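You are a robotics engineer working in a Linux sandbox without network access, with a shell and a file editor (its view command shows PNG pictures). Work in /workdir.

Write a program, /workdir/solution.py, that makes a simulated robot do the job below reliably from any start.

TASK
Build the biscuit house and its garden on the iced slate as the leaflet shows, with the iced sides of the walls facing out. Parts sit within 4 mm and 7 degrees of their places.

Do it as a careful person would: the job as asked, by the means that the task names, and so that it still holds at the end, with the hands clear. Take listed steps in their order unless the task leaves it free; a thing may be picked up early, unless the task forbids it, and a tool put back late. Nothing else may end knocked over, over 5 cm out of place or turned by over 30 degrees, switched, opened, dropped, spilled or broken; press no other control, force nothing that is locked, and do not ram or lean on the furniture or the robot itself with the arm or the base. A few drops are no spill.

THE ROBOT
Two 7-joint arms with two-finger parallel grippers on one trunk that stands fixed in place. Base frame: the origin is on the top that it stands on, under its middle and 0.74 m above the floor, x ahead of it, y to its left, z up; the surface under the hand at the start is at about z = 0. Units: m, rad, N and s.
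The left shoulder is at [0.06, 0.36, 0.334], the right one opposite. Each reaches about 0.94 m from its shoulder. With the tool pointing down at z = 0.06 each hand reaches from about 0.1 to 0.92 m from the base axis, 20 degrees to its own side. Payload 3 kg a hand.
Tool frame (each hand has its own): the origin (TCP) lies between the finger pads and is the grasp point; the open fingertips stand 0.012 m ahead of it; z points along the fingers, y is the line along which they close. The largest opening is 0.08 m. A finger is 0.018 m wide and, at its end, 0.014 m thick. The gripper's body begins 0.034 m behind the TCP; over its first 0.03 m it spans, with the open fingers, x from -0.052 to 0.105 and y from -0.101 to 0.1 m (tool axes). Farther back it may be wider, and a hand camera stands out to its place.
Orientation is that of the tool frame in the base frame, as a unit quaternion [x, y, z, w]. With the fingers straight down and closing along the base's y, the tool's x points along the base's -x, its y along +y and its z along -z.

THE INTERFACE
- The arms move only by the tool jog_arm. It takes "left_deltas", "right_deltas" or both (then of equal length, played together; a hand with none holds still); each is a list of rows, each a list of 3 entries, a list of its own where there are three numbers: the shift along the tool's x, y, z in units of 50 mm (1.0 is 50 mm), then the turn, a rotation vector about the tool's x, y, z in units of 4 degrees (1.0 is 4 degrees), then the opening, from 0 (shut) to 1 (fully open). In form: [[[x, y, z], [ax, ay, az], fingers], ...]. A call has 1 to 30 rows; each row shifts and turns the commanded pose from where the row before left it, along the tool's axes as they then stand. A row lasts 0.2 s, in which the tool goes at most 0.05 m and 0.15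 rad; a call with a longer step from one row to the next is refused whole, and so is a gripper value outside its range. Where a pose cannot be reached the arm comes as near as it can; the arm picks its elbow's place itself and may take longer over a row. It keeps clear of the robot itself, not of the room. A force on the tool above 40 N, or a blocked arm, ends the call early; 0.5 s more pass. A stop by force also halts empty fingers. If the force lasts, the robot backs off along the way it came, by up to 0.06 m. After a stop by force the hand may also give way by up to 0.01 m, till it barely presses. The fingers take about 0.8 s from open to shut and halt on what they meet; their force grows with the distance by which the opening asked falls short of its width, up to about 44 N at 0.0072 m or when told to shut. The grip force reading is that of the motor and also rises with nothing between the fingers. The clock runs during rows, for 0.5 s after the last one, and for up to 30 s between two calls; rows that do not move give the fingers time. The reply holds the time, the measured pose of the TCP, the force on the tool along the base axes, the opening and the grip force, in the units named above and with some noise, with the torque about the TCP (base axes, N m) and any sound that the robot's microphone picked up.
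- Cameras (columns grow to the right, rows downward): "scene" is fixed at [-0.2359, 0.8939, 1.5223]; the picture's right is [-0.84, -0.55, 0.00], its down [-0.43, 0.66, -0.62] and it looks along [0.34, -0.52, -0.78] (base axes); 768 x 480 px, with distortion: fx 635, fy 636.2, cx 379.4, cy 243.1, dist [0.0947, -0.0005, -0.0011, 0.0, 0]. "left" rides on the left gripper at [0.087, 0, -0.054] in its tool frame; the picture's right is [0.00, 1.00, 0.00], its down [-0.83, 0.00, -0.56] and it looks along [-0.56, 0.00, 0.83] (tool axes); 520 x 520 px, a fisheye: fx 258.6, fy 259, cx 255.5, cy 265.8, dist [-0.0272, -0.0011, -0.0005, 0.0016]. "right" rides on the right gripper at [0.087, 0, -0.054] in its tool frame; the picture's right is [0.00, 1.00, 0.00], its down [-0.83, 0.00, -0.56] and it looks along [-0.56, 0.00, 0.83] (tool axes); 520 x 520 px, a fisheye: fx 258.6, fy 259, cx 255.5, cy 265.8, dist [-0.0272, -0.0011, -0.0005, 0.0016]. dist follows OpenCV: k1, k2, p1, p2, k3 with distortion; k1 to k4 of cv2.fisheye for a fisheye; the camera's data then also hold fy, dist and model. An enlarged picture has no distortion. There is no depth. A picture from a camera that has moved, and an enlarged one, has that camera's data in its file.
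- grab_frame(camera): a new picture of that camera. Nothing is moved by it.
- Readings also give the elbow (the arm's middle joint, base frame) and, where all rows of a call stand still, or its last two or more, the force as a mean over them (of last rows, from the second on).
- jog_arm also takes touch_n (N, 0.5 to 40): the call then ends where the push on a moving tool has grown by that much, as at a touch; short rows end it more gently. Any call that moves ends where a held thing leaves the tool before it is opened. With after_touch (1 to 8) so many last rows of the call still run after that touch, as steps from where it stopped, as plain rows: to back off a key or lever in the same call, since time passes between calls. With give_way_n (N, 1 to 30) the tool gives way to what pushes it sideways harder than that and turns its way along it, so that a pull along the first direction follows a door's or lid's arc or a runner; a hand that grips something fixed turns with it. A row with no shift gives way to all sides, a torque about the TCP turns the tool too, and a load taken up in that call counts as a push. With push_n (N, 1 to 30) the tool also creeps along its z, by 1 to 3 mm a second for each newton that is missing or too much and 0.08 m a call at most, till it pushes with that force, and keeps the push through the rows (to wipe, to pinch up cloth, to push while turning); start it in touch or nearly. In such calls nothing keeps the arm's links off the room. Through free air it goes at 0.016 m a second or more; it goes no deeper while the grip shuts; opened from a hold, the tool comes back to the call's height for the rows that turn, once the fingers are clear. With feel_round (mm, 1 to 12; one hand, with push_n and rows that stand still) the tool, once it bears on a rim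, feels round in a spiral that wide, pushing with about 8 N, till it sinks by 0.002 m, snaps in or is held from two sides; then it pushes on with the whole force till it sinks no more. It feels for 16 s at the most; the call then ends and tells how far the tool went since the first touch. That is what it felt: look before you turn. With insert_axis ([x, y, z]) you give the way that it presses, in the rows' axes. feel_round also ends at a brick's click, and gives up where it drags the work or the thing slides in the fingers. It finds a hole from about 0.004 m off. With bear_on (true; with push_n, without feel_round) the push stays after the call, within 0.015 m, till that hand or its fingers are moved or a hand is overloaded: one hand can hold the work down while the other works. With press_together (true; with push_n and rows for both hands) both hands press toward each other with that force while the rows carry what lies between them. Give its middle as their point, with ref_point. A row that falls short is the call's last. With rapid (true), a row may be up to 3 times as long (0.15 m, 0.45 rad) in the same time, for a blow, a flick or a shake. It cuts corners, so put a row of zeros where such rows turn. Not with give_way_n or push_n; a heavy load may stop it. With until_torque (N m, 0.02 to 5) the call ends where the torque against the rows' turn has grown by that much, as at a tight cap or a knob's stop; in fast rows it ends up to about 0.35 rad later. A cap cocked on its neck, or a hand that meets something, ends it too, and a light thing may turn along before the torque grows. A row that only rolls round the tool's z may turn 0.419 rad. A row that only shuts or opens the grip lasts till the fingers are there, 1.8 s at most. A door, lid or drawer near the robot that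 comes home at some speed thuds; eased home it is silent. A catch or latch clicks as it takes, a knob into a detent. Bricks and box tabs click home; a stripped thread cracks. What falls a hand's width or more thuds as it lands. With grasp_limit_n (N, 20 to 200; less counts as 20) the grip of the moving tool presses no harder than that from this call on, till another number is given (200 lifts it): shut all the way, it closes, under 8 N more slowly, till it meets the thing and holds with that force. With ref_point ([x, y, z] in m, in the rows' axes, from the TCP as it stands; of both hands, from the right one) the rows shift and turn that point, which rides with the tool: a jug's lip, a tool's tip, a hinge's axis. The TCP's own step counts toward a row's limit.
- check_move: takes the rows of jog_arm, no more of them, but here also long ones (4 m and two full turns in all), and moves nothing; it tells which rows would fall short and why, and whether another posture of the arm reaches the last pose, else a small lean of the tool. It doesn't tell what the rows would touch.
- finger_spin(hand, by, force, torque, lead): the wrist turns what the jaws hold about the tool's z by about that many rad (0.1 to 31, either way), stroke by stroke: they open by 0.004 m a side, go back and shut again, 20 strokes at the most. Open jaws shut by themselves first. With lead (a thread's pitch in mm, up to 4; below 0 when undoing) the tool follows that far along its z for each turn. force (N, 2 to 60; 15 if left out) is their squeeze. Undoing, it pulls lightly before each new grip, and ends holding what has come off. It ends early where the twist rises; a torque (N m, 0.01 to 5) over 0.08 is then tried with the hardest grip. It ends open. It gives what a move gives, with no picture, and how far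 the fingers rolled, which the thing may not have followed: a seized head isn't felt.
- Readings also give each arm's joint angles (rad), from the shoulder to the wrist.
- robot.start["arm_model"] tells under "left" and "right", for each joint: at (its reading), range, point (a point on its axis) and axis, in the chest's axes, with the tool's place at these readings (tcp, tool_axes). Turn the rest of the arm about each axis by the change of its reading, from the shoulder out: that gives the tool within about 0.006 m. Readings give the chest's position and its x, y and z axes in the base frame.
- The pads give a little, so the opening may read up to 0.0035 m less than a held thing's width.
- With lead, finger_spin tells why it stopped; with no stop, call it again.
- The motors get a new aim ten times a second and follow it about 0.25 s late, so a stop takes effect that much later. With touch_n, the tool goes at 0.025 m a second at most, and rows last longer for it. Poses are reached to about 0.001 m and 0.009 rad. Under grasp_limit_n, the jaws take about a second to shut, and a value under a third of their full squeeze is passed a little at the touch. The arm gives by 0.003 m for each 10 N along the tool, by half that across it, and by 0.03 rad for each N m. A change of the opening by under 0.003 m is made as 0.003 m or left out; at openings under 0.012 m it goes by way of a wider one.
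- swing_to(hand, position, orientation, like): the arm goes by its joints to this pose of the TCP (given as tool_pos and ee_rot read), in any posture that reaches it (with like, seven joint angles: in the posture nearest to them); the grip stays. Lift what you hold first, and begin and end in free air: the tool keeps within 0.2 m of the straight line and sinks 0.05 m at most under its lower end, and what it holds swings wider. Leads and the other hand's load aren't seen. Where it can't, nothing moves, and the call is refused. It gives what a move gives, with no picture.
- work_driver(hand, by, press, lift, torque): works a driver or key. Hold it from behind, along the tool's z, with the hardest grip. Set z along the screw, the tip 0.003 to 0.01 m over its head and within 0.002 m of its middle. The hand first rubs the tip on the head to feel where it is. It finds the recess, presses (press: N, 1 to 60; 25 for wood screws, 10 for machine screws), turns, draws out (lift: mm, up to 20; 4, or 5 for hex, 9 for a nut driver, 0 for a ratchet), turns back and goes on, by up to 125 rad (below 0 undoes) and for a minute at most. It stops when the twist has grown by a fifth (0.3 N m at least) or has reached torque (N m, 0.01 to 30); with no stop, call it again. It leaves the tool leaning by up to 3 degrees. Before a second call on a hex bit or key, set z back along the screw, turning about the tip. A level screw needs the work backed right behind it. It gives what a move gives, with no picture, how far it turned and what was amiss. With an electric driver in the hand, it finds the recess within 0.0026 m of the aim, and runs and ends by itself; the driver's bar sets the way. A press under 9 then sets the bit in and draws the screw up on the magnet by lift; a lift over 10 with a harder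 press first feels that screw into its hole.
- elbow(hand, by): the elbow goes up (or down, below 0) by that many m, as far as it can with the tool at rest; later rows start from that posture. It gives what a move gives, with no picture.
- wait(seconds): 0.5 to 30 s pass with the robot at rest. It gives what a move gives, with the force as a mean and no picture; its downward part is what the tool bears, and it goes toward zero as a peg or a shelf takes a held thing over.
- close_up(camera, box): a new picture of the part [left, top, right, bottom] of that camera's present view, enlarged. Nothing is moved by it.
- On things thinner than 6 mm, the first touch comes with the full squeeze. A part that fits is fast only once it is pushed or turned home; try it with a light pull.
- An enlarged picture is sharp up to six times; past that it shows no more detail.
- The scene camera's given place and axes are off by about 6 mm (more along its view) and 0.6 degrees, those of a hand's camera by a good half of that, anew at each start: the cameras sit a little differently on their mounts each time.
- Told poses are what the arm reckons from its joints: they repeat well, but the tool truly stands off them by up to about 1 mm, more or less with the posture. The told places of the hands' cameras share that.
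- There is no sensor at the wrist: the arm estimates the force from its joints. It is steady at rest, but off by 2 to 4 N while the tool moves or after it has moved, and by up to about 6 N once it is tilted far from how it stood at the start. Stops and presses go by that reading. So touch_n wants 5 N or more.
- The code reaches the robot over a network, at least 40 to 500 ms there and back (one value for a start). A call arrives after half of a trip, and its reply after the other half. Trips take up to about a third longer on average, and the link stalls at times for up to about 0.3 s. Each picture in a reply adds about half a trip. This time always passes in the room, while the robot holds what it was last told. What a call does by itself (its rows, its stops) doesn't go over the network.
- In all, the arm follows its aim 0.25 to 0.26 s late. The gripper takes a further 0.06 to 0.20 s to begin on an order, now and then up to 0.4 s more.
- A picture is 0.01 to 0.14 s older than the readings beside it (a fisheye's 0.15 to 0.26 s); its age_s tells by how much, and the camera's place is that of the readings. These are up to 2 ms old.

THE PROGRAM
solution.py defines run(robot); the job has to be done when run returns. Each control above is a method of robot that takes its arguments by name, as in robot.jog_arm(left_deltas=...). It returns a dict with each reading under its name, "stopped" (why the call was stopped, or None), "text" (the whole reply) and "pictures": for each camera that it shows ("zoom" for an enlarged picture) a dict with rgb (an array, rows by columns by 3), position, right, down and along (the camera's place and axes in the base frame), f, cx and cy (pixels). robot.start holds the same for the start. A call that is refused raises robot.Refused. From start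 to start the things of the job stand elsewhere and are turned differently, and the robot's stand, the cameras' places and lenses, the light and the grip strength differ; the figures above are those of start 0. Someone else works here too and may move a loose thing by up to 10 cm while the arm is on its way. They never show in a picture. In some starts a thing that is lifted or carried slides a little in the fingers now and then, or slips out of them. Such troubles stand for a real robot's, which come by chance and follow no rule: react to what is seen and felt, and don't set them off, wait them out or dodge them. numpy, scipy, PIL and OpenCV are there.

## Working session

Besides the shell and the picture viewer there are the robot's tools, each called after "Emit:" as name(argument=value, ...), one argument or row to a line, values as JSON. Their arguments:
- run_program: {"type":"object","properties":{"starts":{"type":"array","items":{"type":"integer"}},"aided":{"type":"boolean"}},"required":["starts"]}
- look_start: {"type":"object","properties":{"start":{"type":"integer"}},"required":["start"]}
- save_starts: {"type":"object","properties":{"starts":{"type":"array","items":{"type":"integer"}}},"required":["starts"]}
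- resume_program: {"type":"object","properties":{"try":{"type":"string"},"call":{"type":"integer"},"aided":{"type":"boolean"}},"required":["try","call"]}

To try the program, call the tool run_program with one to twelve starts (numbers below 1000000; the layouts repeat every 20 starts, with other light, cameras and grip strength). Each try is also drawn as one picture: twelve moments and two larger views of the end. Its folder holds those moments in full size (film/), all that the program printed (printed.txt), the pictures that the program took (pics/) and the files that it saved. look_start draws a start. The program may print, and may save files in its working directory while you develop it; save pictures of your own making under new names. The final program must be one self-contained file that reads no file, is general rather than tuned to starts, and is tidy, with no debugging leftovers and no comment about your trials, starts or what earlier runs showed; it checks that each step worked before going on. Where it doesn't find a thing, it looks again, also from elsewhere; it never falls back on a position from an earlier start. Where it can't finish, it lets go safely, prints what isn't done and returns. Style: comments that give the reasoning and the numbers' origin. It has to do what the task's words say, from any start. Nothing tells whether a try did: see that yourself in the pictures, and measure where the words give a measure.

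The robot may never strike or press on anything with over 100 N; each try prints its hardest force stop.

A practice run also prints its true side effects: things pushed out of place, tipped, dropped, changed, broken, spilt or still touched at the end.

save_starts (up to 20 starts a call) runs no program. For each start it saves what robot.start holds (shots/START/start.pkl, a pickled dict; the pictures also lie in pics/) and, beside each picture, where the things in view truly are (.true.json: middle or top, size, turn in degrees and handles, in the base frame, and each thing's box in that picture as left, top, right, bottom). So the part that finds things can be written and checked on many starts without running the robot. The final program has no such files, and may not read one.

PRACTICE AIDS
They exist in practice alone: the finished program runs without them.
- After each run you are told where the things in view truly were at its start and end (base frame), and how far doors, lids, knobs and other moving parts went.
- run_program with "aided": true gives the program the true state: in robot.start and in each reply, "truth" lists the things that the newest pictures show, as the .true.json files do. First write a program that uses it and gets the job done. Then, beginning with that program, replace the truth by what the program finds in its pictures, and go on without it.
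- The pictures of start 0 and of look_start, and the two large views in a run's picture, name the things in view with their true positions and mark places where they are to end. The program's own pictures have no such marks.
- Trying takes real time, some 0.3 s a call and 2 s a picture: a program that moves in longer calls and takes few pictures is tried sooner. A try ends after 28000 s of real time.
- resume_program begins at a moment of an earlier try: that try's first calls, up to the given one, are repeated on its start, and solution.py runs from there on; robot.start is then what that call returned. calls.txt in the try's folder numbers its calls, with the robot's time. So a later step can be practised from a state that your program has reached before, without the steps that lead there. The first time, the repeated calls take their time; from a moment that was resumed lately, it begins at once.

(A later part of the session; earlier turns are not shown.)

```bash
cd /workdir && cat src/j_looking.py
```

```text
# ---------------------------------------------------------------- looking

SLATE_CORNERS = lattice([-SLATE_HALF[0], SLATE_HALF[0]], [-SLATE_HALF[1], SLATE_HALF[1]], [0, ICING_TOP])
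# The directions from which the left hand surveys its half of the bench; the right one mirrors them:
# target x and y, heading and pitch in degrees, distance.
OVERVIEW = (0.33, 0.0, -30, 78, 0.42)
BENCH_VIEWS = [(0.42, 0.27, 0, 58, 0.34), (0.36, 0.30, 90, 68, 0.36), (0.28, 0.40, -175, 72, 0.36),
               (0.38, 0.38, -80, 72, 0.36)]
GOOD_FIT, POOR_FIT = 0.33, 0.2      # see quality()
# What to expect of the slate in a view, given another one: each posture has its own error.
BETWEEN_POSTURES = [0.002, 0.002, 0.001, radians(0.15), radians(0.15), radians(0.3)]
# The pads fix a part along the line on which they close; it may slide and swivel between them.
IN_THE_FINGERS = [0.003, 0.001, 0.002, 0.02, 0.1, 0.04]
STAR_GIVE = 0.03        # the share by which a star may be narrower, along that line and across it


def alike(kind):
    """Until their icing has been looked at, the two gables are alike."""
    return DOOR_GABLE if kind is WINDOW_GABLE else kind


def slate_rims(slate):
    """The piped rims of grooves and sockets, which hide the foot of a part."""
    return SLATE_SOLIDS.at(slate).only(slice(1, None))


def fit_held(kind, pose, pads, own, watched, slate, solids, looseness=1.0):
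    """Fits a held part and the slate together, in the holding hand's view and the other one's.
    `slate` is as the other hand sees it. Gives the poses of both as the holding arm reckons, and
    how well the views agree with the part's."""
    spreads = np.array(BETWEEN_POSTURES + IN_THE_FINGERS + [STAR_GIVE if kind in STARS else 1e-6] * 2)
    if kind in STARS + [TIP]:
        spreads[11] = 0.15
    elif kind.colours == "biscuit":     # gripped by its faces, it lies flat on the pads
        spreads[[9, 11]] = 0.004
    spreads[6:12] *= looseness
    in_pads, hiding = inv(pads) @ pose, solids + slate_rims(slate)

    def poses(numbers):
        axes = turn(-yaw_of(inv(in_pads) @ turn(pi / 2 * Z)) * Z)
        squeezed = inv(axes) @ np.diag([*1 + numbers[12:], 1, 1]) @ axes
        S, P = slate @ nudge(numbers[:6]), pads @ nudge(numbers[6:12]) @ in_pads @ squeezed
        return S, P, slate @ inv(S) @ P

    def match(numbers, reach):
        S, P, seen = poses(numbers)
        return [match_slate(own, S, reach, solids + kind.solids.at(P)), match_part(kind, P, own, reach, hiding),
                match_part(kind, seen, watched, reach, hiding)]

    offset = inv(slate) @ fit_slate(own, slate, solids + kind.solids.at(pose))[0]
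    numbers = np.r_[offset[:3, 3], rotvec_of(offset), np.zeros(8)]
    numbers[6:] = best_guess(match(numbers, 0.007)[1:], lambda six: poses(np.r_[numbers[:6], six])[1:], spreads[6:])
    for reach in (0.002, 0.0013, 0.001):
        matches = match(numbers, reach)
        numbers = solve(lambda u: np.concatenate([softened(m.misses(T)) for m, T in zip(matches, poses(u))]),
                        spreads, numbers)
    S, P, seen = poses(numbers)
    note("  held", [(len(m.points), float(round(agreement([m], T), 2))) for m, T in zip(matches, (S, P, seen))],
         (numbers * np.array([1000] * 3 + [57.3] * 3 + [1000] * 3 + [57.3] * 3 + [100] * 2)).round(1).tolist())
    return S, poses(np.r_[numbers[:12], 0, 0])[1], (agreement(matches[1:2], P) + agreement(matches[2:], seen)) / 2


class Lookout:
    """Takes the pictures that tell where things are, and keeps the scene up to date."""

    def __init__(self, arms, pilot):
        self.arms, self.pilot, self.scene = arms, pilot, pilot.scene
        self.is_watched = False

    def aim(self, arm, target, heading, pitch, distance):
        """Brings the camera to see the target from about this direction (in degrees)."""
        choices = [(abs(swerve) / 60 + steeper / 12 + 12 * farther,
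                    viewpoint(arm, target, radians(heading + swerve), radians(pitch + steeper), distance + farther))
                   for swerve in (0, 15, -15, 30, -30, 60, -60) for steeper in (0, 8, 16) for farther in (0, 0.05)]
        arm.open_wide()
        if not self.pilot.go_to_one_of(arm, choices):
            return False
        arm.rest()
        return True

    def overview(self, arm):
        x, y, heading, pitch, distance = OVERVIEW
        if not self.aim(arm, np.array([x, y, 0]), heading * arm.side, pitch, distance):
            raise Trouble("the %s hand can't get over the bench" % arm.hand)
        return arm.snap()

    def bench_views(self, arm, swerve=0):
        views = []
        for x, y, heading, pitch, distance in BENCH_VIEWS:
            target = np.array([x, y * arm.side, 0])
            if self.aim(arm, target, (heading + swerve) * arm.side, pitch, distance):
                views += [arm.snap(), arm.snap(disc(target, 0.17))]
        return views

    def calibrate(self, arm):
        """Calibrates the arm's camera on the slate; gives its views of the bench. Where the
        close views don't agree, the slate was moved in between, and it starts anew."""
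        for _ in range(3):
            wide = self.overview(arm)
            slate = spot_slate(wide)
            close = [arm.snap(disc(slate[:3, 3], 0.15)) for heading in (-130, -40, 50)
                     if self.aim(arm, slate[:3, 3], heading * arm.side, 76, 0.33)]
            views = [wide] + self.bench_views(arm)
            slate = calibrate(arm.eye, close + views[:1] + views[1::2], slate)
            agreed = [agreement([match_slate(view, slate, 0.0015, Solids())], slate) for view in close]
            note("calibrated", arm.hand, np.round(agreed, 2), slate[:3, 3].round(4), round(math.degrees(yaw_of(slate)), 2))
            if len(agreed) > 1 and min(agreed) > 0.4:
                arm.eye.white, self.scene.slate = white_of(close, slate), slate
                return views
        raise Trouble("the slate was not found")

    def free_arms(self):
        return [arm for arm in self.arms if not arm.load]

    def all_bench_views(self, swerve=0):
        return [view for arm in self.free_arms() for view in self.bench_views(arm, swerve)]

    def survey(self, places, views):
        """Finds the boards and the parts for these places anew: where they were before, anywhere
        on the bench, fallen in any way, and at last with more pictures from other sides."""
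        scene = self.scene
        scene.read_bench(views)
        before = [part for part in scene.parts if not part.place]
        scene.parts = [part for part in scene.parts if part.place]
        missing, found = [alike(place.kind) for place in places], []

        def look(least, *candidates):
            for part in scene.find(missing, itertools.chain(*candidates), views, least):
                missing.remove(part.kind)
                found.append(part)

        look(GOOD_FIT, [(alike(part.kind), [slightly_turned(part.kind, part.pose)]) for part in before]
             or scene.likely_stances(missing, views))
        look(0.8 * GOOD_FIT, scene.likely_stances(missing, views), scene.fallen_stances(missing, views))
        if missing:
            views = views + self.all_bench_views(45)
            look(0.85 * POOR_FIT, scene.likely_stances(missing, views), scene.fallen_stances(missing, views),
                 [(alike(p.kind), [slightly_turned(p.kind, scene.slate @ p.pose)]) for p in places[:3]])
        redness = {part: self.face_out(part, views) for part in found if part.kind in (DOOR_GABLE, WALL)}
        gables = sorted((part for part in redness if part.kind is DOOR_GABLE), key=redness.get)
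        wanted = [place.kind for place in places]
        if WINDOW_GABLE in wanted and gables and (DOOR_GABLE not in wanted or redness[gables[0]] < 0.05):
            gables[0].kind = WINDOW_GABLE

    def face_out(self, part, views):
        """Turns a biscuit's frame so that the icing is on its -y side; gives the share of red there."""
        solids = self.scene.part_solids(part)
        shares, heights = decoration(part, views, solids)
        for side in (1, -1):
            arm = max(self.free_arms(), key=lambda arm: arm.side * part.middle[1])
            if np.ptp(shares.sum(1)) < 0.04 and self.aim(arm, part.middle, math.degrees(yaw_of(part.pose)) + 90 * side,
                                                         50, 0.26):
                views = views + [arm.snap(disc(part.middle, 0.08))]
                shares, heights = decoration(part, views, solids)
        note("icing", part.kind.name, shares.round(3).tolist(), (1000 * heights.ravel()).round(1))
        # Where it lies bare side up, the icing is underneath. A wall's windows are above its middle.
        front = np.argmax(shares.sum(1) + 0.025 * part.pose[2, 1] * np.array([0.5, -0.5]))
        part.pose = part.pose @ turn(front * pi * Z)
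        if part.kind is WALL and not part.is_upright and heights[front] < 0:
            part.pose = turned(WALL, part.pose, pi * Y)
        return shares[:, 1].max()

    def confirm(self, arm, part):
        """Measures a part from just above its grasp; tells whether it is still there."""
        kind = part.kind
        view = arm.snap(apply(part.pose, kind.mesh.points))
        solids = self.scene.part_solids(part) + kind.rack_under(part.pose)
        pose = search(kind, slightly_turned(kind, part.pose), lattice(steps(0.004, 0.002), steps(0.004, 0.002), [0]),
                      [view], solids)[1]
        tilt = 0.02 if part.is_upright else 0.1
        # The tip's ribs are too fine for that search to tell how it is turned.
        pose, agreed = max((refine(kind, guess, [view], [0.002, 0.002, 0.0005, tilt, tilt, 0.1], solids)
                            for guess in (slightly_turned(kind, pose) if kind is TIP else [pose])),
                           key=lambda fit: fit[1])
        rating = quality(kind, pose, agreed, [view], solids)
        note(" confirm", kind.name, round(rating, 2), round(agreed, 2), show(inv(part.pose) @ pose))
        keep("confirm", kind, pose, [view], solids)
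        if rating > POOR_FIT:
            self.scene.lay(part, pose)
        return rating > POOR_FIT

    def post_watcher(self, arm, goal, postures):
        """Brings the other hand's camera to where it sees a part at its goal, and the slate,
        from another side than the holding hand's camera does."""
        watcher, target = arm.other, goal.middle
        tool = arm.kinematics.forward(postures[-1])[0][0]
        own_sight = unit(target - (tool @ arm.eye.mount)[:3, 3])
        hiding = self.scene.part_solids() + self.scene.room.above(0.03) + arm.bodies(postures[-1]) + MAST
        skin = apply(goal.pose, goal.kind.skin)
        rim = apply(self.scene.slate, slate_edges(Z)[0][::8])
        choices = []
        for heading, pitch, distance in itertools.product(around(18), (22, 30, 40, 52), (0.32, 0.40, 0.50, 0.62)):
            pose = viewpoint(watcher, target, heading, radians(pitch), distance)
            camera = (pose @ watcher.eye.mount)[:3, 3]
            across = norm(np.cross(own_sight, unit(target - camera)))
            seen = (1 - hiding.hide(camera, skin).mean()) * (1 - hiding.hide(camera, rim).mean())
            cramped = 10 * max(0, 0.2 - pose[0, 3])         # beside the mast
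            choices.append((5 * (1 - seen * across) + 3 * distance + abs(pitch - 30) / 100 + cramped, pose))
        watcher.open_wide()
        self.is_watched = self.pilot.go_to_one_of(watcher, choices, union(arm.bodies(joints) for joints in postures))
        note(" watcher", self.is_watched, show(inv(shift(*target)) @ shift(*watcher.pose[:3, 3])))
        watcher.rest()

    def both_views(self, arm, part):
        """The hand's own view and the watcher's, with the slate as the watcher sees it. Where the
        other hand has found no place to watch from, the own camera stands in for it."""
        scene, watcher = self.scene, arm.other if self.is_watched else arm
        watched = watcher.snap(np.r_[apply(scene.slate, SLATE_CORNERS), apply(part.pose, part.kind.skin)])
        slate, agreed = fit_slate(watched, scene.slate, scene.part_solids(part) + part.solids)
        note("  slate", round(agreed, 2), show(inv(scene.slate) @ slate))
        if agreed < 0.35:
            keep("lost", part.kind, scene.slate, [watched], scene.part_solids(part) + part.solids)
            raise Trouble("the slate is not where it was")
        return arm.snap(), watched, slate

    def gauge(self, arm, is_known=True):
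        """Measures where the part sits in the fingers, and where the slate is as this arm reckons.
        Gives both views, brought into line with that. Near its place much of the part is hidden,
        so a grasp that is known already gives way only to a fit that is clearly better."""
        part, kind = arm.load, arm.load.kind
        part.pose, pads = arm.pose @ inv(arm.grasp), arm.pose @ shift(z=PAD_MIDDLE)
        own, watched, seen_slate = self.both_views(arm, part)
        solids = self.scene.part_solids()

        def fit(guess, looseness, best=(None, None, -1)):
            new = fit_held(kind, guess, pads, own, watched, seen_slate, solids, looseness)
            return new if new[2] > best[2] + 0.07 else best

        best = fit(part.pose, 0.25 if is_known else 1)
        if is_known and best[2] < 0.85:
            best = fit(part.pose, 1, best)
        if best[2] < 0.65:
            # It may have slid, swivelled between the pads or, as a star, turned round its axis.
            poses = [pads @ turn(radians(a) * Y) @ inv(pads) @ part.pose @ turn(radians(b) * Z)
                     for a in range(-30, 31, 6) for b in ((-15, 0, 15, 30) if kind in STARS else (0,))]
            shifts = lattice(steps(0.009, 0.003), [0], np.arange(-0.006, 0.016, 0.003)) @ pads[:3, :3].T
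            best = fit(search(kind, poses, shifts, [own, watched], solids + slate_rims(seen_slate))[1], 1, best)
        slate, pose, agreed = best
        if agreed < 0.35 and arm.squeeze < FIRM:
            arm.lose()
        watched.told = slate @ inv(seen_slate) @ watched.told
        keep("gauge", kind, pose, [own, watched], solids + slate_rims(slate))
        self.scene.set_slate(slate)
        if agreed > 0.3:
            part.pose, arm.grasp = pose, inv(pose) @ arm.pose
        return [own, watched]

    def offered(self, giver):
        """The pose of the part in this hand as the other arm sees and reckons it, and that arm's view."""
        kind, view = giver.load.kind, giver.other.snap()
        pose, agreed = refine(kind, giver.pose @ inv(giver.grasp), [view], [0.003] * 3 + [0.015] * 3, Solids())
        note(" offered", round(agreed, 2), show(giver.grasp @ inv(giver.pose) @ pose))
        keep("offered", kind, pose, [view], Solids())
        return pose, view

    def gauge_aloft(self, arm):
        """Measures a biscuit that is held by its edges, which shows its face to the hand's own camera.
        It may have swivelled between the pads."""
        kind, view, tips = arm.load.kind, arm.snap(), arm.pose @ shift(z=PAD_END - 0.003)
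        poses = [tips @ turn(radians(a) * Y) @ inv(tips) @ arm.pose @ inv(arm.grasp) for a in range(-32, 33, 4)]
        pose, agreed = refine(kind, search(kind, poses, np.zeros((1, 3)), [view], Solids())[1], [view],
                              [0.003, 0.002, 0.002, 0.1, 0.15, 0.15], Solids(), frame=tips)
        note(" aloft", round(agreed, 2), show(inv(tips) @ pose @ arm.grasp @ inv(arm.pose) @ tips))
        keep("aloft", kind, pose, [view], Solids())
        if agreed > 0.4:
            arm.grasp = inv(pose) @ arm.pose

    def is_upside_down(self, arm):
        """Has the other hand look under the wall in this one, for the height of its windows."""
        pose = arm.pose @ inv(arm.grasp)
        self.aim(arm.other, apply(pose, WALL.middle), math.degrees(math.atan2(pose[1, 1], pose[0, 1])), 15, 0.28)
        pose, view = self.offered(arm)
        note(" underneath", decoration(Part(WALL, pose), [view], Solids()))
        return decoration(Part(WALL, pose), [view], Solids())[1][0] < 0

    def remeasure(self, part, place, views):
        """Fits a part at its place; tells whether it is there. Much of it is hidden there, so the fit
        starts from what the place allows: in a slot, a part can only lean."""
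        kind, solids = part.kind, self.scene.part_solids(part) + slate_rims(self.scene.slate)
        seat = min((self.scene.slate @ place.pose @ turn(angle * Z) for angle in kind.turns),
                   key=lambda pose: apart(pose, part.pose)[1])
        spreads = [0.001, 0.0005, 0.0007, 0.04, 0.02, 0.01] if place.is_slot else [0.0015, 0.0015, 0.001, 0.02, 0.02, 0.08]
        pose, agreed = refine(kind, seat, views, spreads, solids, frame=seat @ shift(z=0.005))
        if agreed < 0.8:
            loose = refine(kind, part.pose, views, [0.005] * 3 + [0.1, 0.1, 0.25], solids)
            note("  loose", round(agreed, 2), round(loose[1], 2), show(inv(seat) @ loose[0]))
            pose, agreed = loose if loose[1] > agreed + 0.15 else (pose, agreed)
        note(" remeasure", kind.name, round(agreed, 2), show(inv(seat) @ pose))
        keep("remeasure%d" % (1000 * place.pose[0, 3]), kind, pose, views, solids)
        if agreed > 0.4:
            part.pose = pose
        return agreed > 0.4

    def inspect(self, arm, part, place):
        """Measures a part that this hand has just let go of; tells whether it is there."""
        own, watched, slate = self.both_views(arm, part)
        watched.told = self.scene.slate @ inv(slate) @ watched.told
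        return self.remeasure(part, place, [own, watched])

    def slate_views(self):
        """Close views of the slate from several sides, all brought into line with its pose in the
        scene. If they don't show it where it was, it is looked for from above."""
        scene, arms = self.scene, self.free_arms()
        for _ in range(3):
            fits, corners = [], apply(scene.slate, np.r_[SLATE_CORNERS, SLATE_CORNERS * [0.8, 0.8, 8]])
            for arm, heading in itertools.product(arms, (-130, -40, 30)[:4 - len(arms)]):
                if self.aim(arm, apply(scene.slate, 0.04 * Z), heading * arm.side, 52, 0.33):
                    view = arm.snap(corners)
                    fits.append((view, *fit_slate(view, scene.slate, scene.part_solids())))
            note(" slate views", [round(fit[2], 2) for fit in fits])
            fits = [fit for fit in fits if fit[2] > 0.5]
            if len(fits) > 1:
                scene.set_slate(planar(*np.mean([fit[1][:2, 3] for fit in fits], 0), 0, yaw_of(fits[0][1])))
                for view, slate, _ in fits:
                    view.told = scene.slate @ inv(slate) @ view.told
                return [fit[0] for fit in fits]
            view = self.overview(arms[0])
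            scene.set_slate(spot_slate(view))
            scene.set_slate(fit_slate(view, scene.slate, scene.part_solids())[0])
        raise Trouble("the slate was not found")
```

```bash
cd /workdir && cat src/g_parts.py
```

```text
# ---------------------------------------------------------------- measuring a part

def outline(kind, pose, view):
    """Points, tangents and outward directions of the part's outline in this view, in its own frame."""
    mesh = kind.mesh
    sight = apply(inv(pose), view.position) - mesh.points
    rim = ((mesh.normals_a * sight).sum(1) > 0) != ((mesh.normals_b * sight).sum(1) > 0)
    return mesh.points[rim], mesh.tangents[rim], (mesh.normals_a + mesh.normals_b)[rim]


def silhouette(kind, pose, view):
    mask = np.zeros(view.rgb.shape[:2], np.uint8)
    corners = view.project(apply(pose, np.concatenate(kind.mesh.faces)))
    corners = np.int32(16 * np.clip(corners, -2000, 2000))
    for face in np.split(corners, np.cumsum([len(f) for f in kind.mesh.faces])[:-1]):
        cv2.fillPoly(mask, [face], 1, shift=4)
    return mask


def match_part(kind, pose, view, reach, solids):
    """Looks for the part's outline within `reach` (m): steps in colour that have its colour inside.
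    On a roof it also looks for the piping: bright lines about 2 mm wide."""
    points, tangents, outward = outline(kind, pose, view)
    rim, R, size = len(points), pose[:3, :3].T, view.pixel_size(apply(pose, kind.middle))
    reach = max(1.5, reach / size)
    layers = [np.float32(view.rgb), view.likeness(kind.colours)]
    if kind is ROOF and unit(view.position - pose[:3, 3]) @ pose[:3, 2] > 0.2:
        points, tangents = np.r_[points, ROOF_PIPING[0]], np.r_[tangents, ROOF_PIPING[1]]
        outward = np.r_[outward, np.cross(ROOF_PIPING[1], Z)]
        fine, broad = (cv2.GaussianBlur(layers[0][..., 2], (0, 0), max(0.5, 0.0005 / size) * k) for k in (1, 3))
        layers.append(fine - broad)
    pixels, normals, offsets, values = profiles(view, np.dstack(layers), apply(pose, points), tangents @ R,
                                                outward @ R, reach)
    own = cv2.blur(values[..., 3], (3, 1))
    inside, outside = np.roll(own, 5, 1), np.roll(own, -5, 1)
    strength = norm(slope(values[..., :3]), axis=2) * inside * (1 - 0.8 * outside) / 2
    strength[rim:] = values[rim:, :, -1] / 3
    seen = view.sees(apply(pose, points), solids)
    seen[:rim] &= sample(silhouette(kind, pose, view), pixels + 2 * normals)[:rim] == 0
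    return Matches(view, pose, points[seen], pixels[seen], normals[seen], offsets, strength[seen], reach)


def refine(kind, pose, views, spreads, solids, frame=None):
    """Fits the part's outline in all views; gives its pose and how well they agree with it.
    `spreads` are the shifts and turns to be expected in `frame` (by default at the part's middle)."""
    frame = pose @ shift(*kind.middle) if frame is None else frame
    in_frame, spreads = inv(frame) @ pose, np.array(spreads)
    six = best_guess([match_part(kind, pose, view, 0.007, solids) for view in views],
                     lambda six: [frame @ nudge(six) @ in_frame] * len(views), spreads)
    for reach in (0.002, 0.0013, 0.001):
        matches = [match_part(kind, frame @ nudge(six) @ in_frame, view, reach, solids) for view in views]
        six = solve(lambda six: np.concatenate([softened(m.misses(frame @ nudge(six) @ in_frame)) for m in matches]),
                    spreads, six)
    pose = frame @ nudge(six) @ in_frame
    return pose, agreement(matches, pose)


def search(kind, poses, shifts, views, solids):
    """Tries each pose at each shift. Gives the best score and pose; a score of 1 means the part's
    colour all along the inside of its outline and nowhere outside."""
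    scores, counts = np.zeros((len(poses), len(shifts))), np.zeros((len(poses), 1))
    for view in views:
        middle = apply(poses[0], kind.middle)
        size = view.pixel_size(middle)
        image = cv2.GaussianBlur(view.likeness(kind.colours), (0, 0), max(0.7, 0.001 / size))
        moves = (view.project(middle + shifts) - view.project(middle))[:, None]
        for i, pose in enumerate(poses):
            edge = outline(kind, pose, view)
            points, tangents, outward = (a[::len(a) // 50 + 1] @ pose[:3, :3].T for a in edge)
            pixels, normals = edge_normals(view, points + pose[:3, 3], tangents, outward)
            seen = view.is_open(pixels) & ~solids.hide(view.position, points + pose[:3, 3])
            pixels, across = pixels[seen] + moves, max(1.5, 0.002 / size) * normals[seen]
            scores[i] += (sample(image, pixels - across) - sample(image, pixels + across)).sum(1)
            counts[i] += seen.sum()
    scores /= np.maximum(counts, 20)
    i, j = np.unravel_index(scores.argmax(), scores.shape)
    return scores[i, j], shift(*shifts[j]) @ poses[i]


def lattice(*axes):
    return np.stack(np.meshgrid(*axes), -1).reshape(-1, 3)


def disc(middle, radius):
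    return middle + radius * np.array([X, Y, -X, -Y])


def steps(half, step):
    return np.arange(-half, half + step / 2, step)


def deviation(kind, pose, goal):
    """How far a part's middle is from where it should be, and by what angle it is turned from that."""
    length = norm(apply(pose, kind.middle) - apply(goal, kind.middle))
    if kind.is_round:
        return length, math.acos(min(1.0, pose[:3, 2] @ goal[:3, 2]))
    return length, min(apart(pose, goal @ turn(angle * Z))[1] for angle in kind.turns)


def quality(kind, pose, agreed, views, solids):
    """0.4 to 0.7 for a part where it is, under 0.3 for any other fit."""
    return agreed * search(kind, [pose], np.zeros((1, 3)), views, solids)[0]


# ---------------------------------------------------------------- finding things on the bench

LAYERS = np.arange(0, 0.13, 0.005)      # a fallen part may lie as high up as on the roof


def evidence(views, colours, heights, known=()):
    """How well all views agree that these colours lie at this height (or at each of several) over each
    spot of the bench. A view counts by the number of its pixels there, and not where it shows a known part."""
    total, weights = np.zeros((2, np.size(heights), *BENCH.shape[:2]), np.float32)
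    for view in views:
        unexplained = 1 - sum((silhouette(part.kind, part.pose, view) for part in known), np.uint8(0)).clip(0, 1)
        image = np.dstack(np.broadcast_arrays(view.likeness(colours), np.float32(unexplained)))
        sharpness = (view.lens.focal[0] / ((BENCH - view.position) ** 2).sum(2)) ** 2
        for i, height in enumerate(np.ravel(heights)):
            values, seen = from_above(view, image, height)
            weights[i] += (weight := seen * values[..., 1] * sharpness)
            total[i] += weight * np.log(0.15 + 0.85 * values[..., 0])
    return np.where(weights > 1, (np.exp(total / np.maximum(weights, 1)) - 0.15) / 0.85, 0).squeeze()


def likely_spots(kind, image, area, count):
    """The poses at which the part's footprint fits that evidence best."""
    def pattern(x, y):
        distance = kind.solids.distance(np.dstack([x, y, 0 * x + kind.slice]))
        inside, ring = distance < 0.0005, (distance > 0.004) & (distance < 0.010)
        return inside / inside.sum() - ring / ring.sum()

    turns = [0.0] if len(kind.turns) > 2 else np.radians(np.arange(0, 180, 4))
    scores, yaws = match_pattern(image, pattern, turns, kind.radius + 0.012)
    scores[~area], spots = 0, []
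    while len(spots) < count and scores.max() > 0.1:
        spots.append(best_spot(scores, yaws))
        scores[kind.solids.at(spots[-1]).distance(BENCH + kind.slice * Z) < 0.012] = 0
    return spots


def fallen_poses(kind, volume, area, heights, count):
    """The poses, however tilted, at which the evidence in all LAYERS is high inside the part and low just
    outside its edges. Many random poses are set down on the `heights` of the bench, and the best climb on."""
    mesh, chance, trials = kind.mesh, np.random.default_rng(0), 9000
    some = chance.choice(len(mesh.points), 80)
    points, outward = mesh.points[some] - kind.middle, unit(mesh.normals_a + mesh.normals_b)[some]
    probes = np.r_[(points - 0.003 * outward) * np.resize([1, 0.6], (80, 1)), points + 0.006 * outward, points]
    cell, volume = np.array([CELL, CELL, LAYERS[1]]), np.dstack(volume).copy()
    inner = np.pad((volume * area[..., None])[1:-1, 1:-1, :-1], [(1, 1), (1, 1), (0, 1)])

    def rest_and_score(turns, middles):
        x, y, z = (np.float32(probes) @ np.float32(np.swapaxes(turns, 1, 2) / cell)
                   + np.float32((middles[:, None] - BENCH[0, 0]) / cell)).T
        spots = np.ravel_multi_index(np.int32([x + 0.5, y + 0.5]), area.shape, "clip")
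        lift = (heights.take(spots[160:]) / cell[2] - z[160:]).max(0)
        middles[:, 2] += lift * cell[2]
        cells = spots * len(LAYERS) + np.int32(z + lift + 0.5).clip(0, len(LAYERS) - 1)
        return inner.take(cells[:80]).mean(0) - volume.take(cells[80:160]).mean(0)

    odds = np.float64(inner.ravel()) ** 3 + 1e-12
    middles = BENCH[0, 0] + cell * np.c_[np.unravel_index(chance.choice(odds.size, trials, p=odds / odds.sum()),
                                                         volume.shape)]
    turns = Rotation.from_quat(chance.normal(size=(trials, 4))).as_matrix()
    scores = rest_and_score(turns, middles)
    for width, kept in zip(np.geomspace(1, 0.08, 14), np.int32(np.geomspace(600, 60, 14))):
        best = np.argsort(-scores)[:kept].repeat(trials // kept)
        turns = Rotation.from_rotvec(0.3 * width * chance.normal(size=(len(best), 3))).as_matrix() @ turns[best]
        middles = middles[best] + 0.008 * width * chance.normal(size=(len(best), 3))
        scores = rest_and_score(turns, middles)
        best = scores.reshape(kept, -1).argmax(1) + np.arange(kept) * (trials // kept)
        turns, middles, scores = turns[best], middles[best], scores[best]
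    poses = []
    for i in np.argsort(-scores):
        pose = shift(*middles[i]) @ turn(rotvec_of(turns[i])) @ shift(*-kind.middle)
        if len(poses) < count and not any(is_within(deviation(kind, pose, other), (0.01, 0.3)) for other in poses):
            note("fallen", kind.name, scores[i].round(2), middles[i].round(3), pose[:3, 2].round(2))
            poses.append(pose)
    return poses


def share_of(colours, points, views):
    return np.mean([sample(view.likeness(colours), view.project(points)) * view.sees(points) for view in views])


def turned(kind, pose, rotvec):
    """The part's pose after a turn about its middle, in its own axes."""
    return pose @ shift(*kind.middle) @ turn(rotvec) @ shift(*-kind.middle)


def slightly_turned(kind, pose):
    degrees = ([0, -15, 15, 30] if kind in STARS else [0, -15, 15] if kind is TIP
               else [0] if kind.is_round else [0, -3, 3, -6, 6])
    return [pose @ turn(radians(angle) * Z) for angle in degrees]


def stances_at(kind, spot, at_step):
    """The ways the part may rest at a spot, as lists of poses: upright first; then, for a loose
    part, lying on its side or (a star) leaning on a board's edge."""
    upright = slightly_turned(kind, raised(spot, kind.rest))
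    if not kind.is_loose or kind in STARS and not at_step:
        return [upright]
    if kind.is_round:
        lying = shift(z=kind.mesh.points[:, 0].max()) @ ALONG_X @ shift(*-kind.middle)
        return [upright, [spot @ turn(yaw * Z) @ lying for yaw in around(12)]]
    leaning = [spot @ turn(a * Z) @ shift(z=0.005) @ turn(0.35 * Y) @ turn(-a * Z) for a in around(6)]
    return [upright, [pose for lean in leaning for pose in slightly_turned(kind, lean)]]


def examine(kind, stances, views, solids):
    """The best fit of this kind of part near any of these stances, as (quality, pose)."""
    middle = apply(stances[0][0], kind.slice * Z)
    views = sorted((v for v in views if v.sees(middle[None])[0]), key=lambda v: v.pixel_size(middle))[:5]
    solids = solids.near(middle, 0.15)
    shifts = lattice(steps(0.009, 0.003), steps(0.009, 0.003), [0])
    best = 0.0, stances[0][0]
    for rank, poses in enumerate(stances if views else []):
        score, pose = search(kind, poses, shifts, views, solids + kind.rack_under(poses[0]))
        for _ in range(0 if kind.is_loose else 2):      # a long part's spot may be far off along it
            score, pose = search(kind, slightly_turned(kind, pose), shifts, views, solids + kind.rack_under(pose))
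        if score > max(0.12, 0.8 * best[0]):
            lift, tilt = (0.0005, 0.02) if pose[2, 2] > 0.999 else (0.005, 0.2)
            for _ in range(1 if kind.is_loose or tilt < 0.1 else 2):
                pose, agreed = refine(kind, pose, views, [0.005, 0.005, lift, tilt, tilt, 0.1],
                                      solids + kind.rack_under(pose))
            rating = quality(kind, pose, agreed, views, solids + kind.rack_under(pose)) * (0.9 if rank else 1)
            best = max(best, (rating, pose), key=lambda fit: fit[0])
    return best


def decoration(part, views, solids):
    """The shares of icing and of red on a biscuit's front (first row) and back, and the icing's mean
    height over a wall's middle."""
    x, z = (a.ravel() for a in np.meshgrid(steps(0.033, 0.001), steps(0.018, 0.001)))
    rows = []
    for side in (-1, 1):
        points = apply(part.pose, WALL.middle + np.c_[x, np.full(x.size, side * 0.004), z])
        totals = np.array([0, 0, 0, 100.0])
        for view in views:
            facing = unit(view.position - part.middle) @ part.pose[:3, 1] * side
            if facing > 0.15:
                seen = view.sees(points, solids)
                white, red = (sample(view.likeness(name), view.project(points)) * seen for name in ("sugar", "red"))
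                weight = facing * (0.001 / view.pixel_size(part.middle)) ** 2
                totals += weight * np.array([white.sum(), red.sum(), white @ z, seen.sum()])
        rows.append(totals[:3] / [totals[3], totals[3], totals[0] + 1])
    return np.hsplit(np.array(rows), [2])


def find_boards(views):
    """The two boards that the parts come on, by their paler wood."""
    def pattern(x, y):
        inside = within(x, y, BOARD_HALF) & ~within(x, y, BOARD_HALF, -0.015)
        band = within(x, y, BOARD_HALF, 0.015) & ~within(x, y, BOARD_HALF)
        return inside / inside.sum() - band / band.sum()

    paler = evidence(views, "board", BOARD_TOP) - evidence(views, "table", BOARD_TOP)
    scores, yaws = match_pattern(paler, pattern, np.radians(np.arange(0, 180, 1.5)), 0.215)
    return [best_spot(np.where(side * BENCH[..., 1] > 0, scores, -1), yaws) for side in (1, -1)]


def find_table_edges(views, boards):
    """The y at which the table's wood ends, going outwards from the left and from the right board."""
    xs, ys = BENCH[:, 0, 0], BENCH[0, :, 1]
    is_wood = np.median(evidence(views, "table board wafer biscuit", 0.0)[(0.15 < xs) & (xs < 0.5)], 0) > 0.25
    return [side * np.min(side * ys[~is_wood & (side * (ys - board[1, 3]) > BOARD_HALF[1] + 0.03)], initial=0.66)
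            for side, board in zip((1, -1), boards)]


# ---------------------------------------------------------------- what stands where

class Part:
    def __init__(self, kind, pose):
        self.kind, self.pose = kind, pose
        self.place = None       # set once it sits at its place on the slate

    @property
    def middle(self):
        return apply(self.pose, self.kind.middle)

    @property
    def solids(self):
        return self.kind.solids.at(self.pose)

    @property
    def is_upright(self):
        return is_upright(self.pose)


def furniture(far, right):
    """The fixed things round the bench, measured from the boards' far edge and the table's right one."""
    return union([
        box((-1, 1), (-1, -0.009), (0, 0.109)), box((-1, 1), (-1, -0.07), (0, 0.28)),     # counter, things on it
        box((0.20, 1), (-1, 0.17), (0, 2)),                                               # wall
        box((0, 1), (-1, 0), (0.54, 2)), box((0.06, 1), (-1, -0.05), (0.42, 2)),          # shelves, brackets
        box((0.05, 0.25), (0.09, 0.24), (0, 0.045)), box((0.09, 0.25), (0.24, 0.33), (0, 0.045)),     # cloth
        box((0.010, 0.25), (0.33, 0.62), (0, 0.085)),                                     # basket
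        box((0, 0.1), (0.62, 1.07), (0, 0.305)).at(shift(0.035) @ turn(radians(31) * Y))  # leaflet
    ]).at(shift(far, right))


class Scene:
    """All that is known to stand on and round the bench."""

    def __init__(self, arms):
        # The arms' columns are 0.085 in radius, and the robot keeps its hands 0.025 away from them.
        self.columns = MAST + union(post(0.108, (0, 0.4)).at(shift(*arm.kinematics.shoulder[:2])) for arm in arms)
        self.slate, self.boards, self.racks, self.parts = None, [], Solids(), []
        self.first_views, self.first_solids = [], Solids()
        self.dead_ends = []     # the poses that an arm has failed to reach, each with that arm
        self.area = self.left_edge = None       # the spots of the bench where a part may lie, and its end
        # Until the bench has been seen, the hands stay high and away from its far side and its right.
        self.room = union([box((0, 1.2), 1.2, (-0.1, 0.13)), box((0.58, 1.2), 1.2, (0, 0.27)),
                           box(1.2, (-1.2, -0.54), (0, 0.28)), box((0.65, 1.2), (-1.2, -0.30), (0, 2)),
                           box((0.45, 1.2), (-1.2, -0.50), (0.54, 2))])

    def read_bench(self, views):
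        self.boards = find_boards(views)
        self.left_edge, right = find_table_edges(views, self.boards)
        self.room = furniture(max(board[0, 3] for board in self.boards) + BOARD_HALF[0], right)
        self.area = (self.room + self.columns.grown(-0.02)).distance(BENCH + 0.02 * Z) > 0
        self.area &= BENCH[..., 1] < self.left_edge
        self.room += box(1.2, 1.2, (-0.1, 0))

    def set_slate(self, pose):
        """What is built moves with the slate."""
        for part in self.parts:
            if part.place:
                part.pose = pose @ inv(self.slate) @ part.pose
        self.slate = pose

    def solids(self, without=None):
        """Everything but the part in a hand and the one given."""
        return union([self.room, self.racks] + [box(*BOARD_HALF, (0, BOARD_TOP)).at(b) for b in self.boards]
                     + ([] if self.slate is None else [SLATE_SOLIDS.at(self.slate)]) + [self.part_solids(without)])

    def part_solids(self, without=None):
        return union(part.solids for part in self.parts if part is not without)

    def trunk(self):
        """The stick, once it stands in its socket."""
        return next((part for part in self.parts if part.place and part.kind is STICK), None)

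    def floor(self, points):
        """The height of table, board or icing under a point, or under each of several."""
        tops = [(board, BOARD_HALF, BOARD_TOP) for board in self.boards] + [(self.slate, ICING_HALF, ICING_TOP)]
        return np.max([top * within(*apply(inv(pose), points).T[:2], half) for pose, half, top in tops], 0)

    def lay(self, part, pose):
        """Takes a measured pose. A tilt of a few degrees is noise or play in a rack, and so are a few
        millimetres between it and the floor. Of all poses that look the same, a part gets the most upright
        one; if it is round and lies, the one with a level y axis, to be gripped along that."""
        kind = part.kind
        if kind is ROLL:
            pose = turned(kind, pose, -math.atan2(pose[2, 1], pose[2, 2]) * X)
        elif kind in STARS + [STICK] and pose[2, 2] < -0.1:
            pose = turned(kind, pose, pi * X)
        part.pose = pose
        if part.is_upright:
            part.pose = planar(*part.middle, yaw_of(pose)) @ shift(*-kind.middle)
        elif kind.is_round:
            part.pose = pose @ turn(math.atan2(pose[2, 1], pose[2, 0]) * Z)
        points = apply(part.pose, kind.mesh.points)
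        over = (points[:, 2] - np.minimum(self.floor(points), self.floor(part.middle))).min()
        if over < 0.003 or abs(over - kind.rest) < 0.003:
            part.pose = raised(part.pose, kind.rest * (over >= 0.003) - over)

    def free_spots(self, part):
        """Level spots on the bench with the most room round them, where both hands work at ease.
        A wall or gable is too large for those; across a pair of rails, its edges are free all round."""
        solids, spots = self.solids(without=part) + self.columns, []
        if part.kind in PANELS:
            racks = self.racks.only((self.racks.halves == WALL.rack.halves).all(1))
            return sorted(racks.poses[:, :3, 3] + racks.halves * Z, key=lambda top: -solids.above(0.05).distance(top))
        radius = norm((apply(part.pose, part.kind.mesh.points) - part.middle)[:, :2], axis=1).max() + 0.015
        for point in lattice(np.arange(0.21, 0.47, 0.02), np.arange(-0.52, 0.53, 0.02), [0.0]):
            floors = set(self.floor(disc(point, radius)))
            point[2] = max(floors)
            low, high = solids.above(point[2] + 0.002).distance(point + np.outer([0.004, 0.06], Z))
            if len(floors) == 1 and point[2] < ICING_TOP and low > radius and point[1] + 2 * radius < self.left_edge:
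                spots.append((min(low, 0.07) + min(high, 0.15), tuple(point)))
        best = []
        for _, point in sorted(spots, reverse=True):
            if all(math.dist(point, other) > 0.07 for other in best):
                best.append(point)
        return best

    def likely_stances(self, kinds, views):
        """Where the colours seen on the bench suggest these parts, as (kind, stances)."""
        maps = {}
        for kind in dict.fromkeys(kinds):
            key = kind.colours, kind.slice + kind.rest + (BOARD_TOP / 2 if kind.is_loose else BOARD_TOP)
            if key not in maps:
                maps[key] = evidence(views, *key, [p for p in self.parts if p.kind.colours == kind.colours])
            # Any dark speck resembles the thin stick, while nothing else is as green as a star.
            count = sum(k.colours == kind.colours for k in kinds) + (15 if kind is STICK else 1 if kind in STARS else 3)
            for spot in likely_spots(kind, maps[key], self.area, count):
                at_step = len(set(self.floor(disc(spot[:3, 3], kind.radius + 0.006)))) > 1
                yield kind, stances_at(kind, raised(spot, self.floor(spot[:3, 3])), at_step)

    def fallen_stances(self, kinds, views):
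        """The same for parts that may lie in any way, even on other things."""
        heights = self.floor(BENCH).T.copy()
        skin = (self.racks + SLATE_SOLIDS.at(self.slate) + self.part_solids()).grown(-0.001).skin(0.002)
        np.maximum.at(heights.ravel(), np.ravel_multi_index(np.int32((skin - BENCH[0, 0]) / CELL + 0.5).T[:2],
                                                           heights.shape, "clip"), skin[:, 2])
        for kind in dict.fromkeys(kinds):
            for pose in fallen_poses(kind, evidence(views, kind.colours, LAYERS, self.parts), self.area, heights, 6):
                sides = [pose, turned(kind, pose, pi * Y)]
                if kind is ROOF:        # only its knob tells which side is which
                    sides = [max(sides, key=lambda side: share_of("red", apply(side, [KNOB * Z]), views))]
                yield kind, [[side] for side in sides[:2 if kind is FENCE else 1]]

    def remember(self, views):
        """Keeps what the bench was like before anything was taken: each upright part stood in its rack."""
        self.first_views, self.first_solids = views, self.part_solids()
        self.racks = union(part.kind.rack_under(part.pose) for part in self.parts
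                           if self.floor(part.middle) == BOARD_TOP)

    def is_background(self, part):
        """Whether the first views show something like this already, at a spot where no part was then."""
        views = [view for view in self.first_views if view.sees(part.middle[None])[0]]
        return (self.first_solids.distance(part.middle) > 0.01
                and search(part.kind, [part.pose], lattice(*[steps(0.002, 0.002)] * 3), views, self.first_solids)[0] > 0.3)

    def find(self, kinds, candidates, views, least):
        """Adds as many of these parts as it finds with at least this quality; a kind may come twice.
        The best fits choose first, so that no wall is taken for a piece of a gable, nor a small
        star for a large one."""
        taken = self.part_solids()
        fits = [(*examine(kind, stances, views, taken), kind) for kind, stances in candidates if kind in kinds]
        fits = [(rating / (1 + self.is_background(Part(kind, pose))), pose, kind) for rating, pose, kind in fits
                if rating > least]
        found, missing = [], list(kinds)
        for rating, pose, kind in sorted(fits, key=lambda fit: -fit[0]):
            part = Part(kind, pose)
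            # Any edge of a roof would pass for the stick.
            roofs = union(other.solids for other in self.parts if (kind, other.kind) == (STICK, ROOF)).grown(0.008)
            is_new = kind in missing and (self.part_solids(self.trunk()) + roofs).distance(part.middle) > 0.003
            note("fit", kind.name, round(rating, 2), pose[:3, 3].round(4), is_new and rating > least)
            if is_new and rating > least:
                self.lay(part, pose)
                found.append(part)
                missing.remove(kind)
                self.parts.append(part)
        return found
```

```bash
cd /workdir && cat dev/hooks.py dev/p12.py dev/p14.py dev/mk.sh; cat dev/resume.txt; cat /tmp/e.py; cat dev/cases.py
```

```text
# ---- development hooks
import pickle,time,traceback,os
np.set_printoptions(precision=4,suppress=True,linewidth=200)
LOG=open('log.txt','w');CALLS=[0];T0=time.time();CLOCK=[0]
os.makedirs('k',exist_ok=True)
TROUBLES=[0]
def note(*w):
    TROUBLES[0]+=w[0]=='TROUBLE'
    print('%4d'%CALLS[0],*w,file=LOG,flush=True)
def show(T): return '['+' '.join('%.1f'%v for v in np.r_[T[:3,3]*1000,np.degrees(rotvec_of(T))])+']'
def freeze(v): return {k:x for k,x in v.__dict__.items() if k not in('open_pixels','colour_odds')}|{'lens':v.lens.__dict__,'eye':{k:x for k,x in v.eye.__dict__.items() if k!='lens'},'robot_bodies':v.robot_bodies.__dict__,'rgb':cv2.imencode('.png',v.rgb)[1]}
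def keep(tag,kind,pose,views,solids):
    pickle.dump((tag,kind.name,pose,[freeze(v) for v in views],solids.__dict__),open('k/%04d_%s_%s.pkl'%(CALLS[0],tag,kind.name.replace(' ','')),'wb'))
TRACE=open('trace.txt','w')
USUAL=('head pan','clock','left_','right_','chest','stops so far','left joints allow','right joints allow')
CAP=[7500];MAXT=[4]
class Cap(BaseException): pass
_call=Arm.call
def call(self,control,**a):
    CALLS[0]+=1
    if time.time()-T0>CAP[0] or TROUBLES[0]>MAXT[0]: raise Cap()
    try: r=_call(self,control,**a)
    except Trouble:
        note('SLIP at',control,self.hand,show(self.pose),'other',show(self.other.pose),'clock',CLOCK[0]);raise
    CLOCK[0]=r.get('clock',CLOCK[0])
    odd=[l for l in r['text'].splitlines() if not l.startswith(USUAL)]
    print(CALLS[0],CLOCK[0],round(time.time()-T0),control,self.hand,show(self.pose),self.joints,a.get('like') and np.array(a['like']),self.gap,r.get(self.hand+'_ft_force'),odd if control not in('close_up','grab_frame') else '',file=TRACE,flush=True)
    if control not in('close_up','grab_frame','check_move') and odd: note('   !!',control,self.hand,' | '.join(odd)[:330],'F',r.get(self.hand+'_ft_force'),'gap',self.gap)
    return r
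Arm.call=call
_read=Scene.read_bench
def read_bench(self,views):
    keep('survey',WALL,self.slate,views,self.part_solids());_read(self,views)
Scene.read_bench=read_bench
def all_places(b): return b.places
def dump_state(b):
    s=b.scene;P=all_places(b)
    pickle.dump(dict(eyes=[(a.eye.correction,a.eye.white) for a in b.arms],slate=s.slate,boards=s.boards,racks=s.racks.__dict__,room=s.room.__dict__,area=s.area,joints=[a.joints for a in b.arms],
        parts=[(p.kind.name,p.pose,P.index(p.place) if p.place in P else None) for p in s.parts],done=[p.part is not None for p in P]),open('k/%04d_state.pkl'%CALLS[0],'wb'))
def load_state(b,f):
    d=pickle.load(open(f,'rb'));s=b.scene;P=all_places(b);K={p.kind.name:p.kind for p in P}
    for a,e in zip(b.arms,d['eyes']):a.eye.correction,a.eye.white=e
    s.left_edge=.57;s.slate,s.boards,s.area=d['slate'],d['boards'],d['area'];s.racks=Solids();s.racks.__dict__.update(d['racks']);s.room=Solids();s.room.__dict__.update(d['room'])
    s.parts=[]
    for p,x in zip(P,d['done']):p.part=x or None
    for n,T,i in d['parts']:
        p=Part(K[n],T);s.parts.append(p)
        if i is not None:p.place=P[i];P[i].part=p;P[i].is_done=True
    return d
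_fill=Builder.fill
def fill(self,place):
    dump_state(self);note('== FILL',place.kind.name,'clock',CLOCK[0],'real',round(time.time()-T0));return _fill(self,place)
Builder.fill=fill
def layout(robot):
    return min(range(20),key=lambda n:norm(np.subtract(pickle.load(open('/workdir/shots/%d/start.pkl'%n,'rb'))['left_tool_pos'],robot.start['left_tool_pos'])))
_run=run
def run(robot):
    note('cwd',os.getcwd(),'layout',int(os.getcwd().split('start')[-1].split('_')[0])%20)
    try:_run(robot)
    except Cap: note('CAP');print('dev cap')
    except Exception: note(traceback.format_exc());print(traceback.format_exc()[-600:])
    note('END real',round(time.time()-T0),'cpu',round(time.process_time()),'MB',__import__('resource').getrusage(0).ru_maxrss//1000)

MAXT[0]=7;CAP[0]=6600
N=int(os.getcwd().split('start')[-1].split('_')[0]);RNG=np.random.default_rng(N)
DROPS={60:[0],61:[1],62:[0,8],63:[1,14],64:[2],65:[1],66:[3],67:[0,11],68:[1],69:[2]}.get(N,[])
_deliver=Builder.deliver
def deliver(self,plan,place):
    i=self.places.index(place)
    if i in DROPS:
        DROPS.remove(i);arm=plan.arm;self.lift(arm)
        d=self.scene.slate[:2,3]-arm.pose[:2,3];d=unit(d)*min(norm(d),RNG.uniform(.04,.25))+RNG.uniform(-.02,.02,2)
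        T=shift(*d)@arm.pose@turn(.12*X*RNG.choice([-1,1]))
        self.pilot.go(arm.other,PARKING[1]);arm.move(T)
        arm.load=None;arm.set_fingers(arm.gap+.03);note('DROP',place.kind.name,show(arm.pose));raise Trouble('released')
    return _deliver(self,plan,place)
Builder.deliver=deliver

import glob
RESUME=eval(open('/workdir/dev/resume.txt').read())   # run dir, state call, places to finish
MAXT[0]=5
def prepare(self):
    f=[x for x in sorted(glob.glob('/workdir/runs/%s/k/*_state.pkl'%RESUME[0])) if int(x.split('/')[-1][:4])<=RESUME[1]][-1]
    load_state(self,f)
Builder.prepare=prepare
_fill2=Builder.fill
def fill2(self,place):
    if self.places.index(place)>=RESUME[2]: raise Cap()
    return _fill2(self,place)
Builder.fill=fill2
_run2=run
def run(robot):
    s=dict(robot.start);s.update(robot.wait(seconds=.5));s['pictures']={h:robot.grab_frame(camera=h)['pictures'][h] for h in HANDS}
    if 'arm_model' not in s: print('no model');s['arm_model']=pickle.load(open('/workdir/shots/0/start.pkl','rb'))['arm_model']
    robot.start=s;_run2(robot)
cd /workdir && cat src/*.py dev/hooks.py $1 > solution.py && python -c "import ast;ast.parse(open('solution.py').read())" && python -m pyflakes solution.py 2>/dev/null | grep -v redefinition | head
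('031_start117',328,2)
import sys;sys.path.insert(0,'/workdir/dev')
import lib
from cases import *
lib.note=lambda *w:print('  ',*w,flush=True)
lib.show=lambda T:str(six(T).round(0))
for n in map(int,sys.argv[1:]):
    b,P,place,part=case(n,'031' if n>100 else '030');t=time.time()
    print(n,place.kind.name,six(part.pose).round(0))
    def grip(plan,p):
        b._p=p;b._plan=plan;return True
    def set_down(post,tool): b.scene.lay(b._p,tool@inv(b._plan.grasp))
    def shove(p):
        plan,step=plan_shove(b.scene,b.arms,p)
        print('   SHOVE',step)
        if plan:p.pose=shift(*step)@p.pose
        return bool(plan)
    done=[]
    b.grip=grip;b.lift=lambda a:0;b.set_down=set_down;b.shove=shove
    b.hand_over=lambda plan,place:plan;b.deliver=lambda plan,place:done.append(1)
    for i in range(6):
        try:b.fill(place)
        except Trouble as e:print('   T',e);break
        print('   t',round(time.time()-t),flush=True)
        if done:break
import sys;sys.path.insert(0,'/workdir/dev')
from lib import *
CASES={80:('chocolate stick',),81:('door gable',),84:('wall',),85:('round window gable',),86:('wall',),87:('snowman',),88:('wall',),89:('wall',)}
def case(n,run='030'):
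    b,P=builder('%s_start%d'%(run,n),None)
    place=next(p for p in P if not p.part)
    parts=[p for p in b.scene.parts if p.kind is place.kind and not p.place]
    part=min(parts,key=lambda p:p.pose[2,2])
    return b,P,place,part
```

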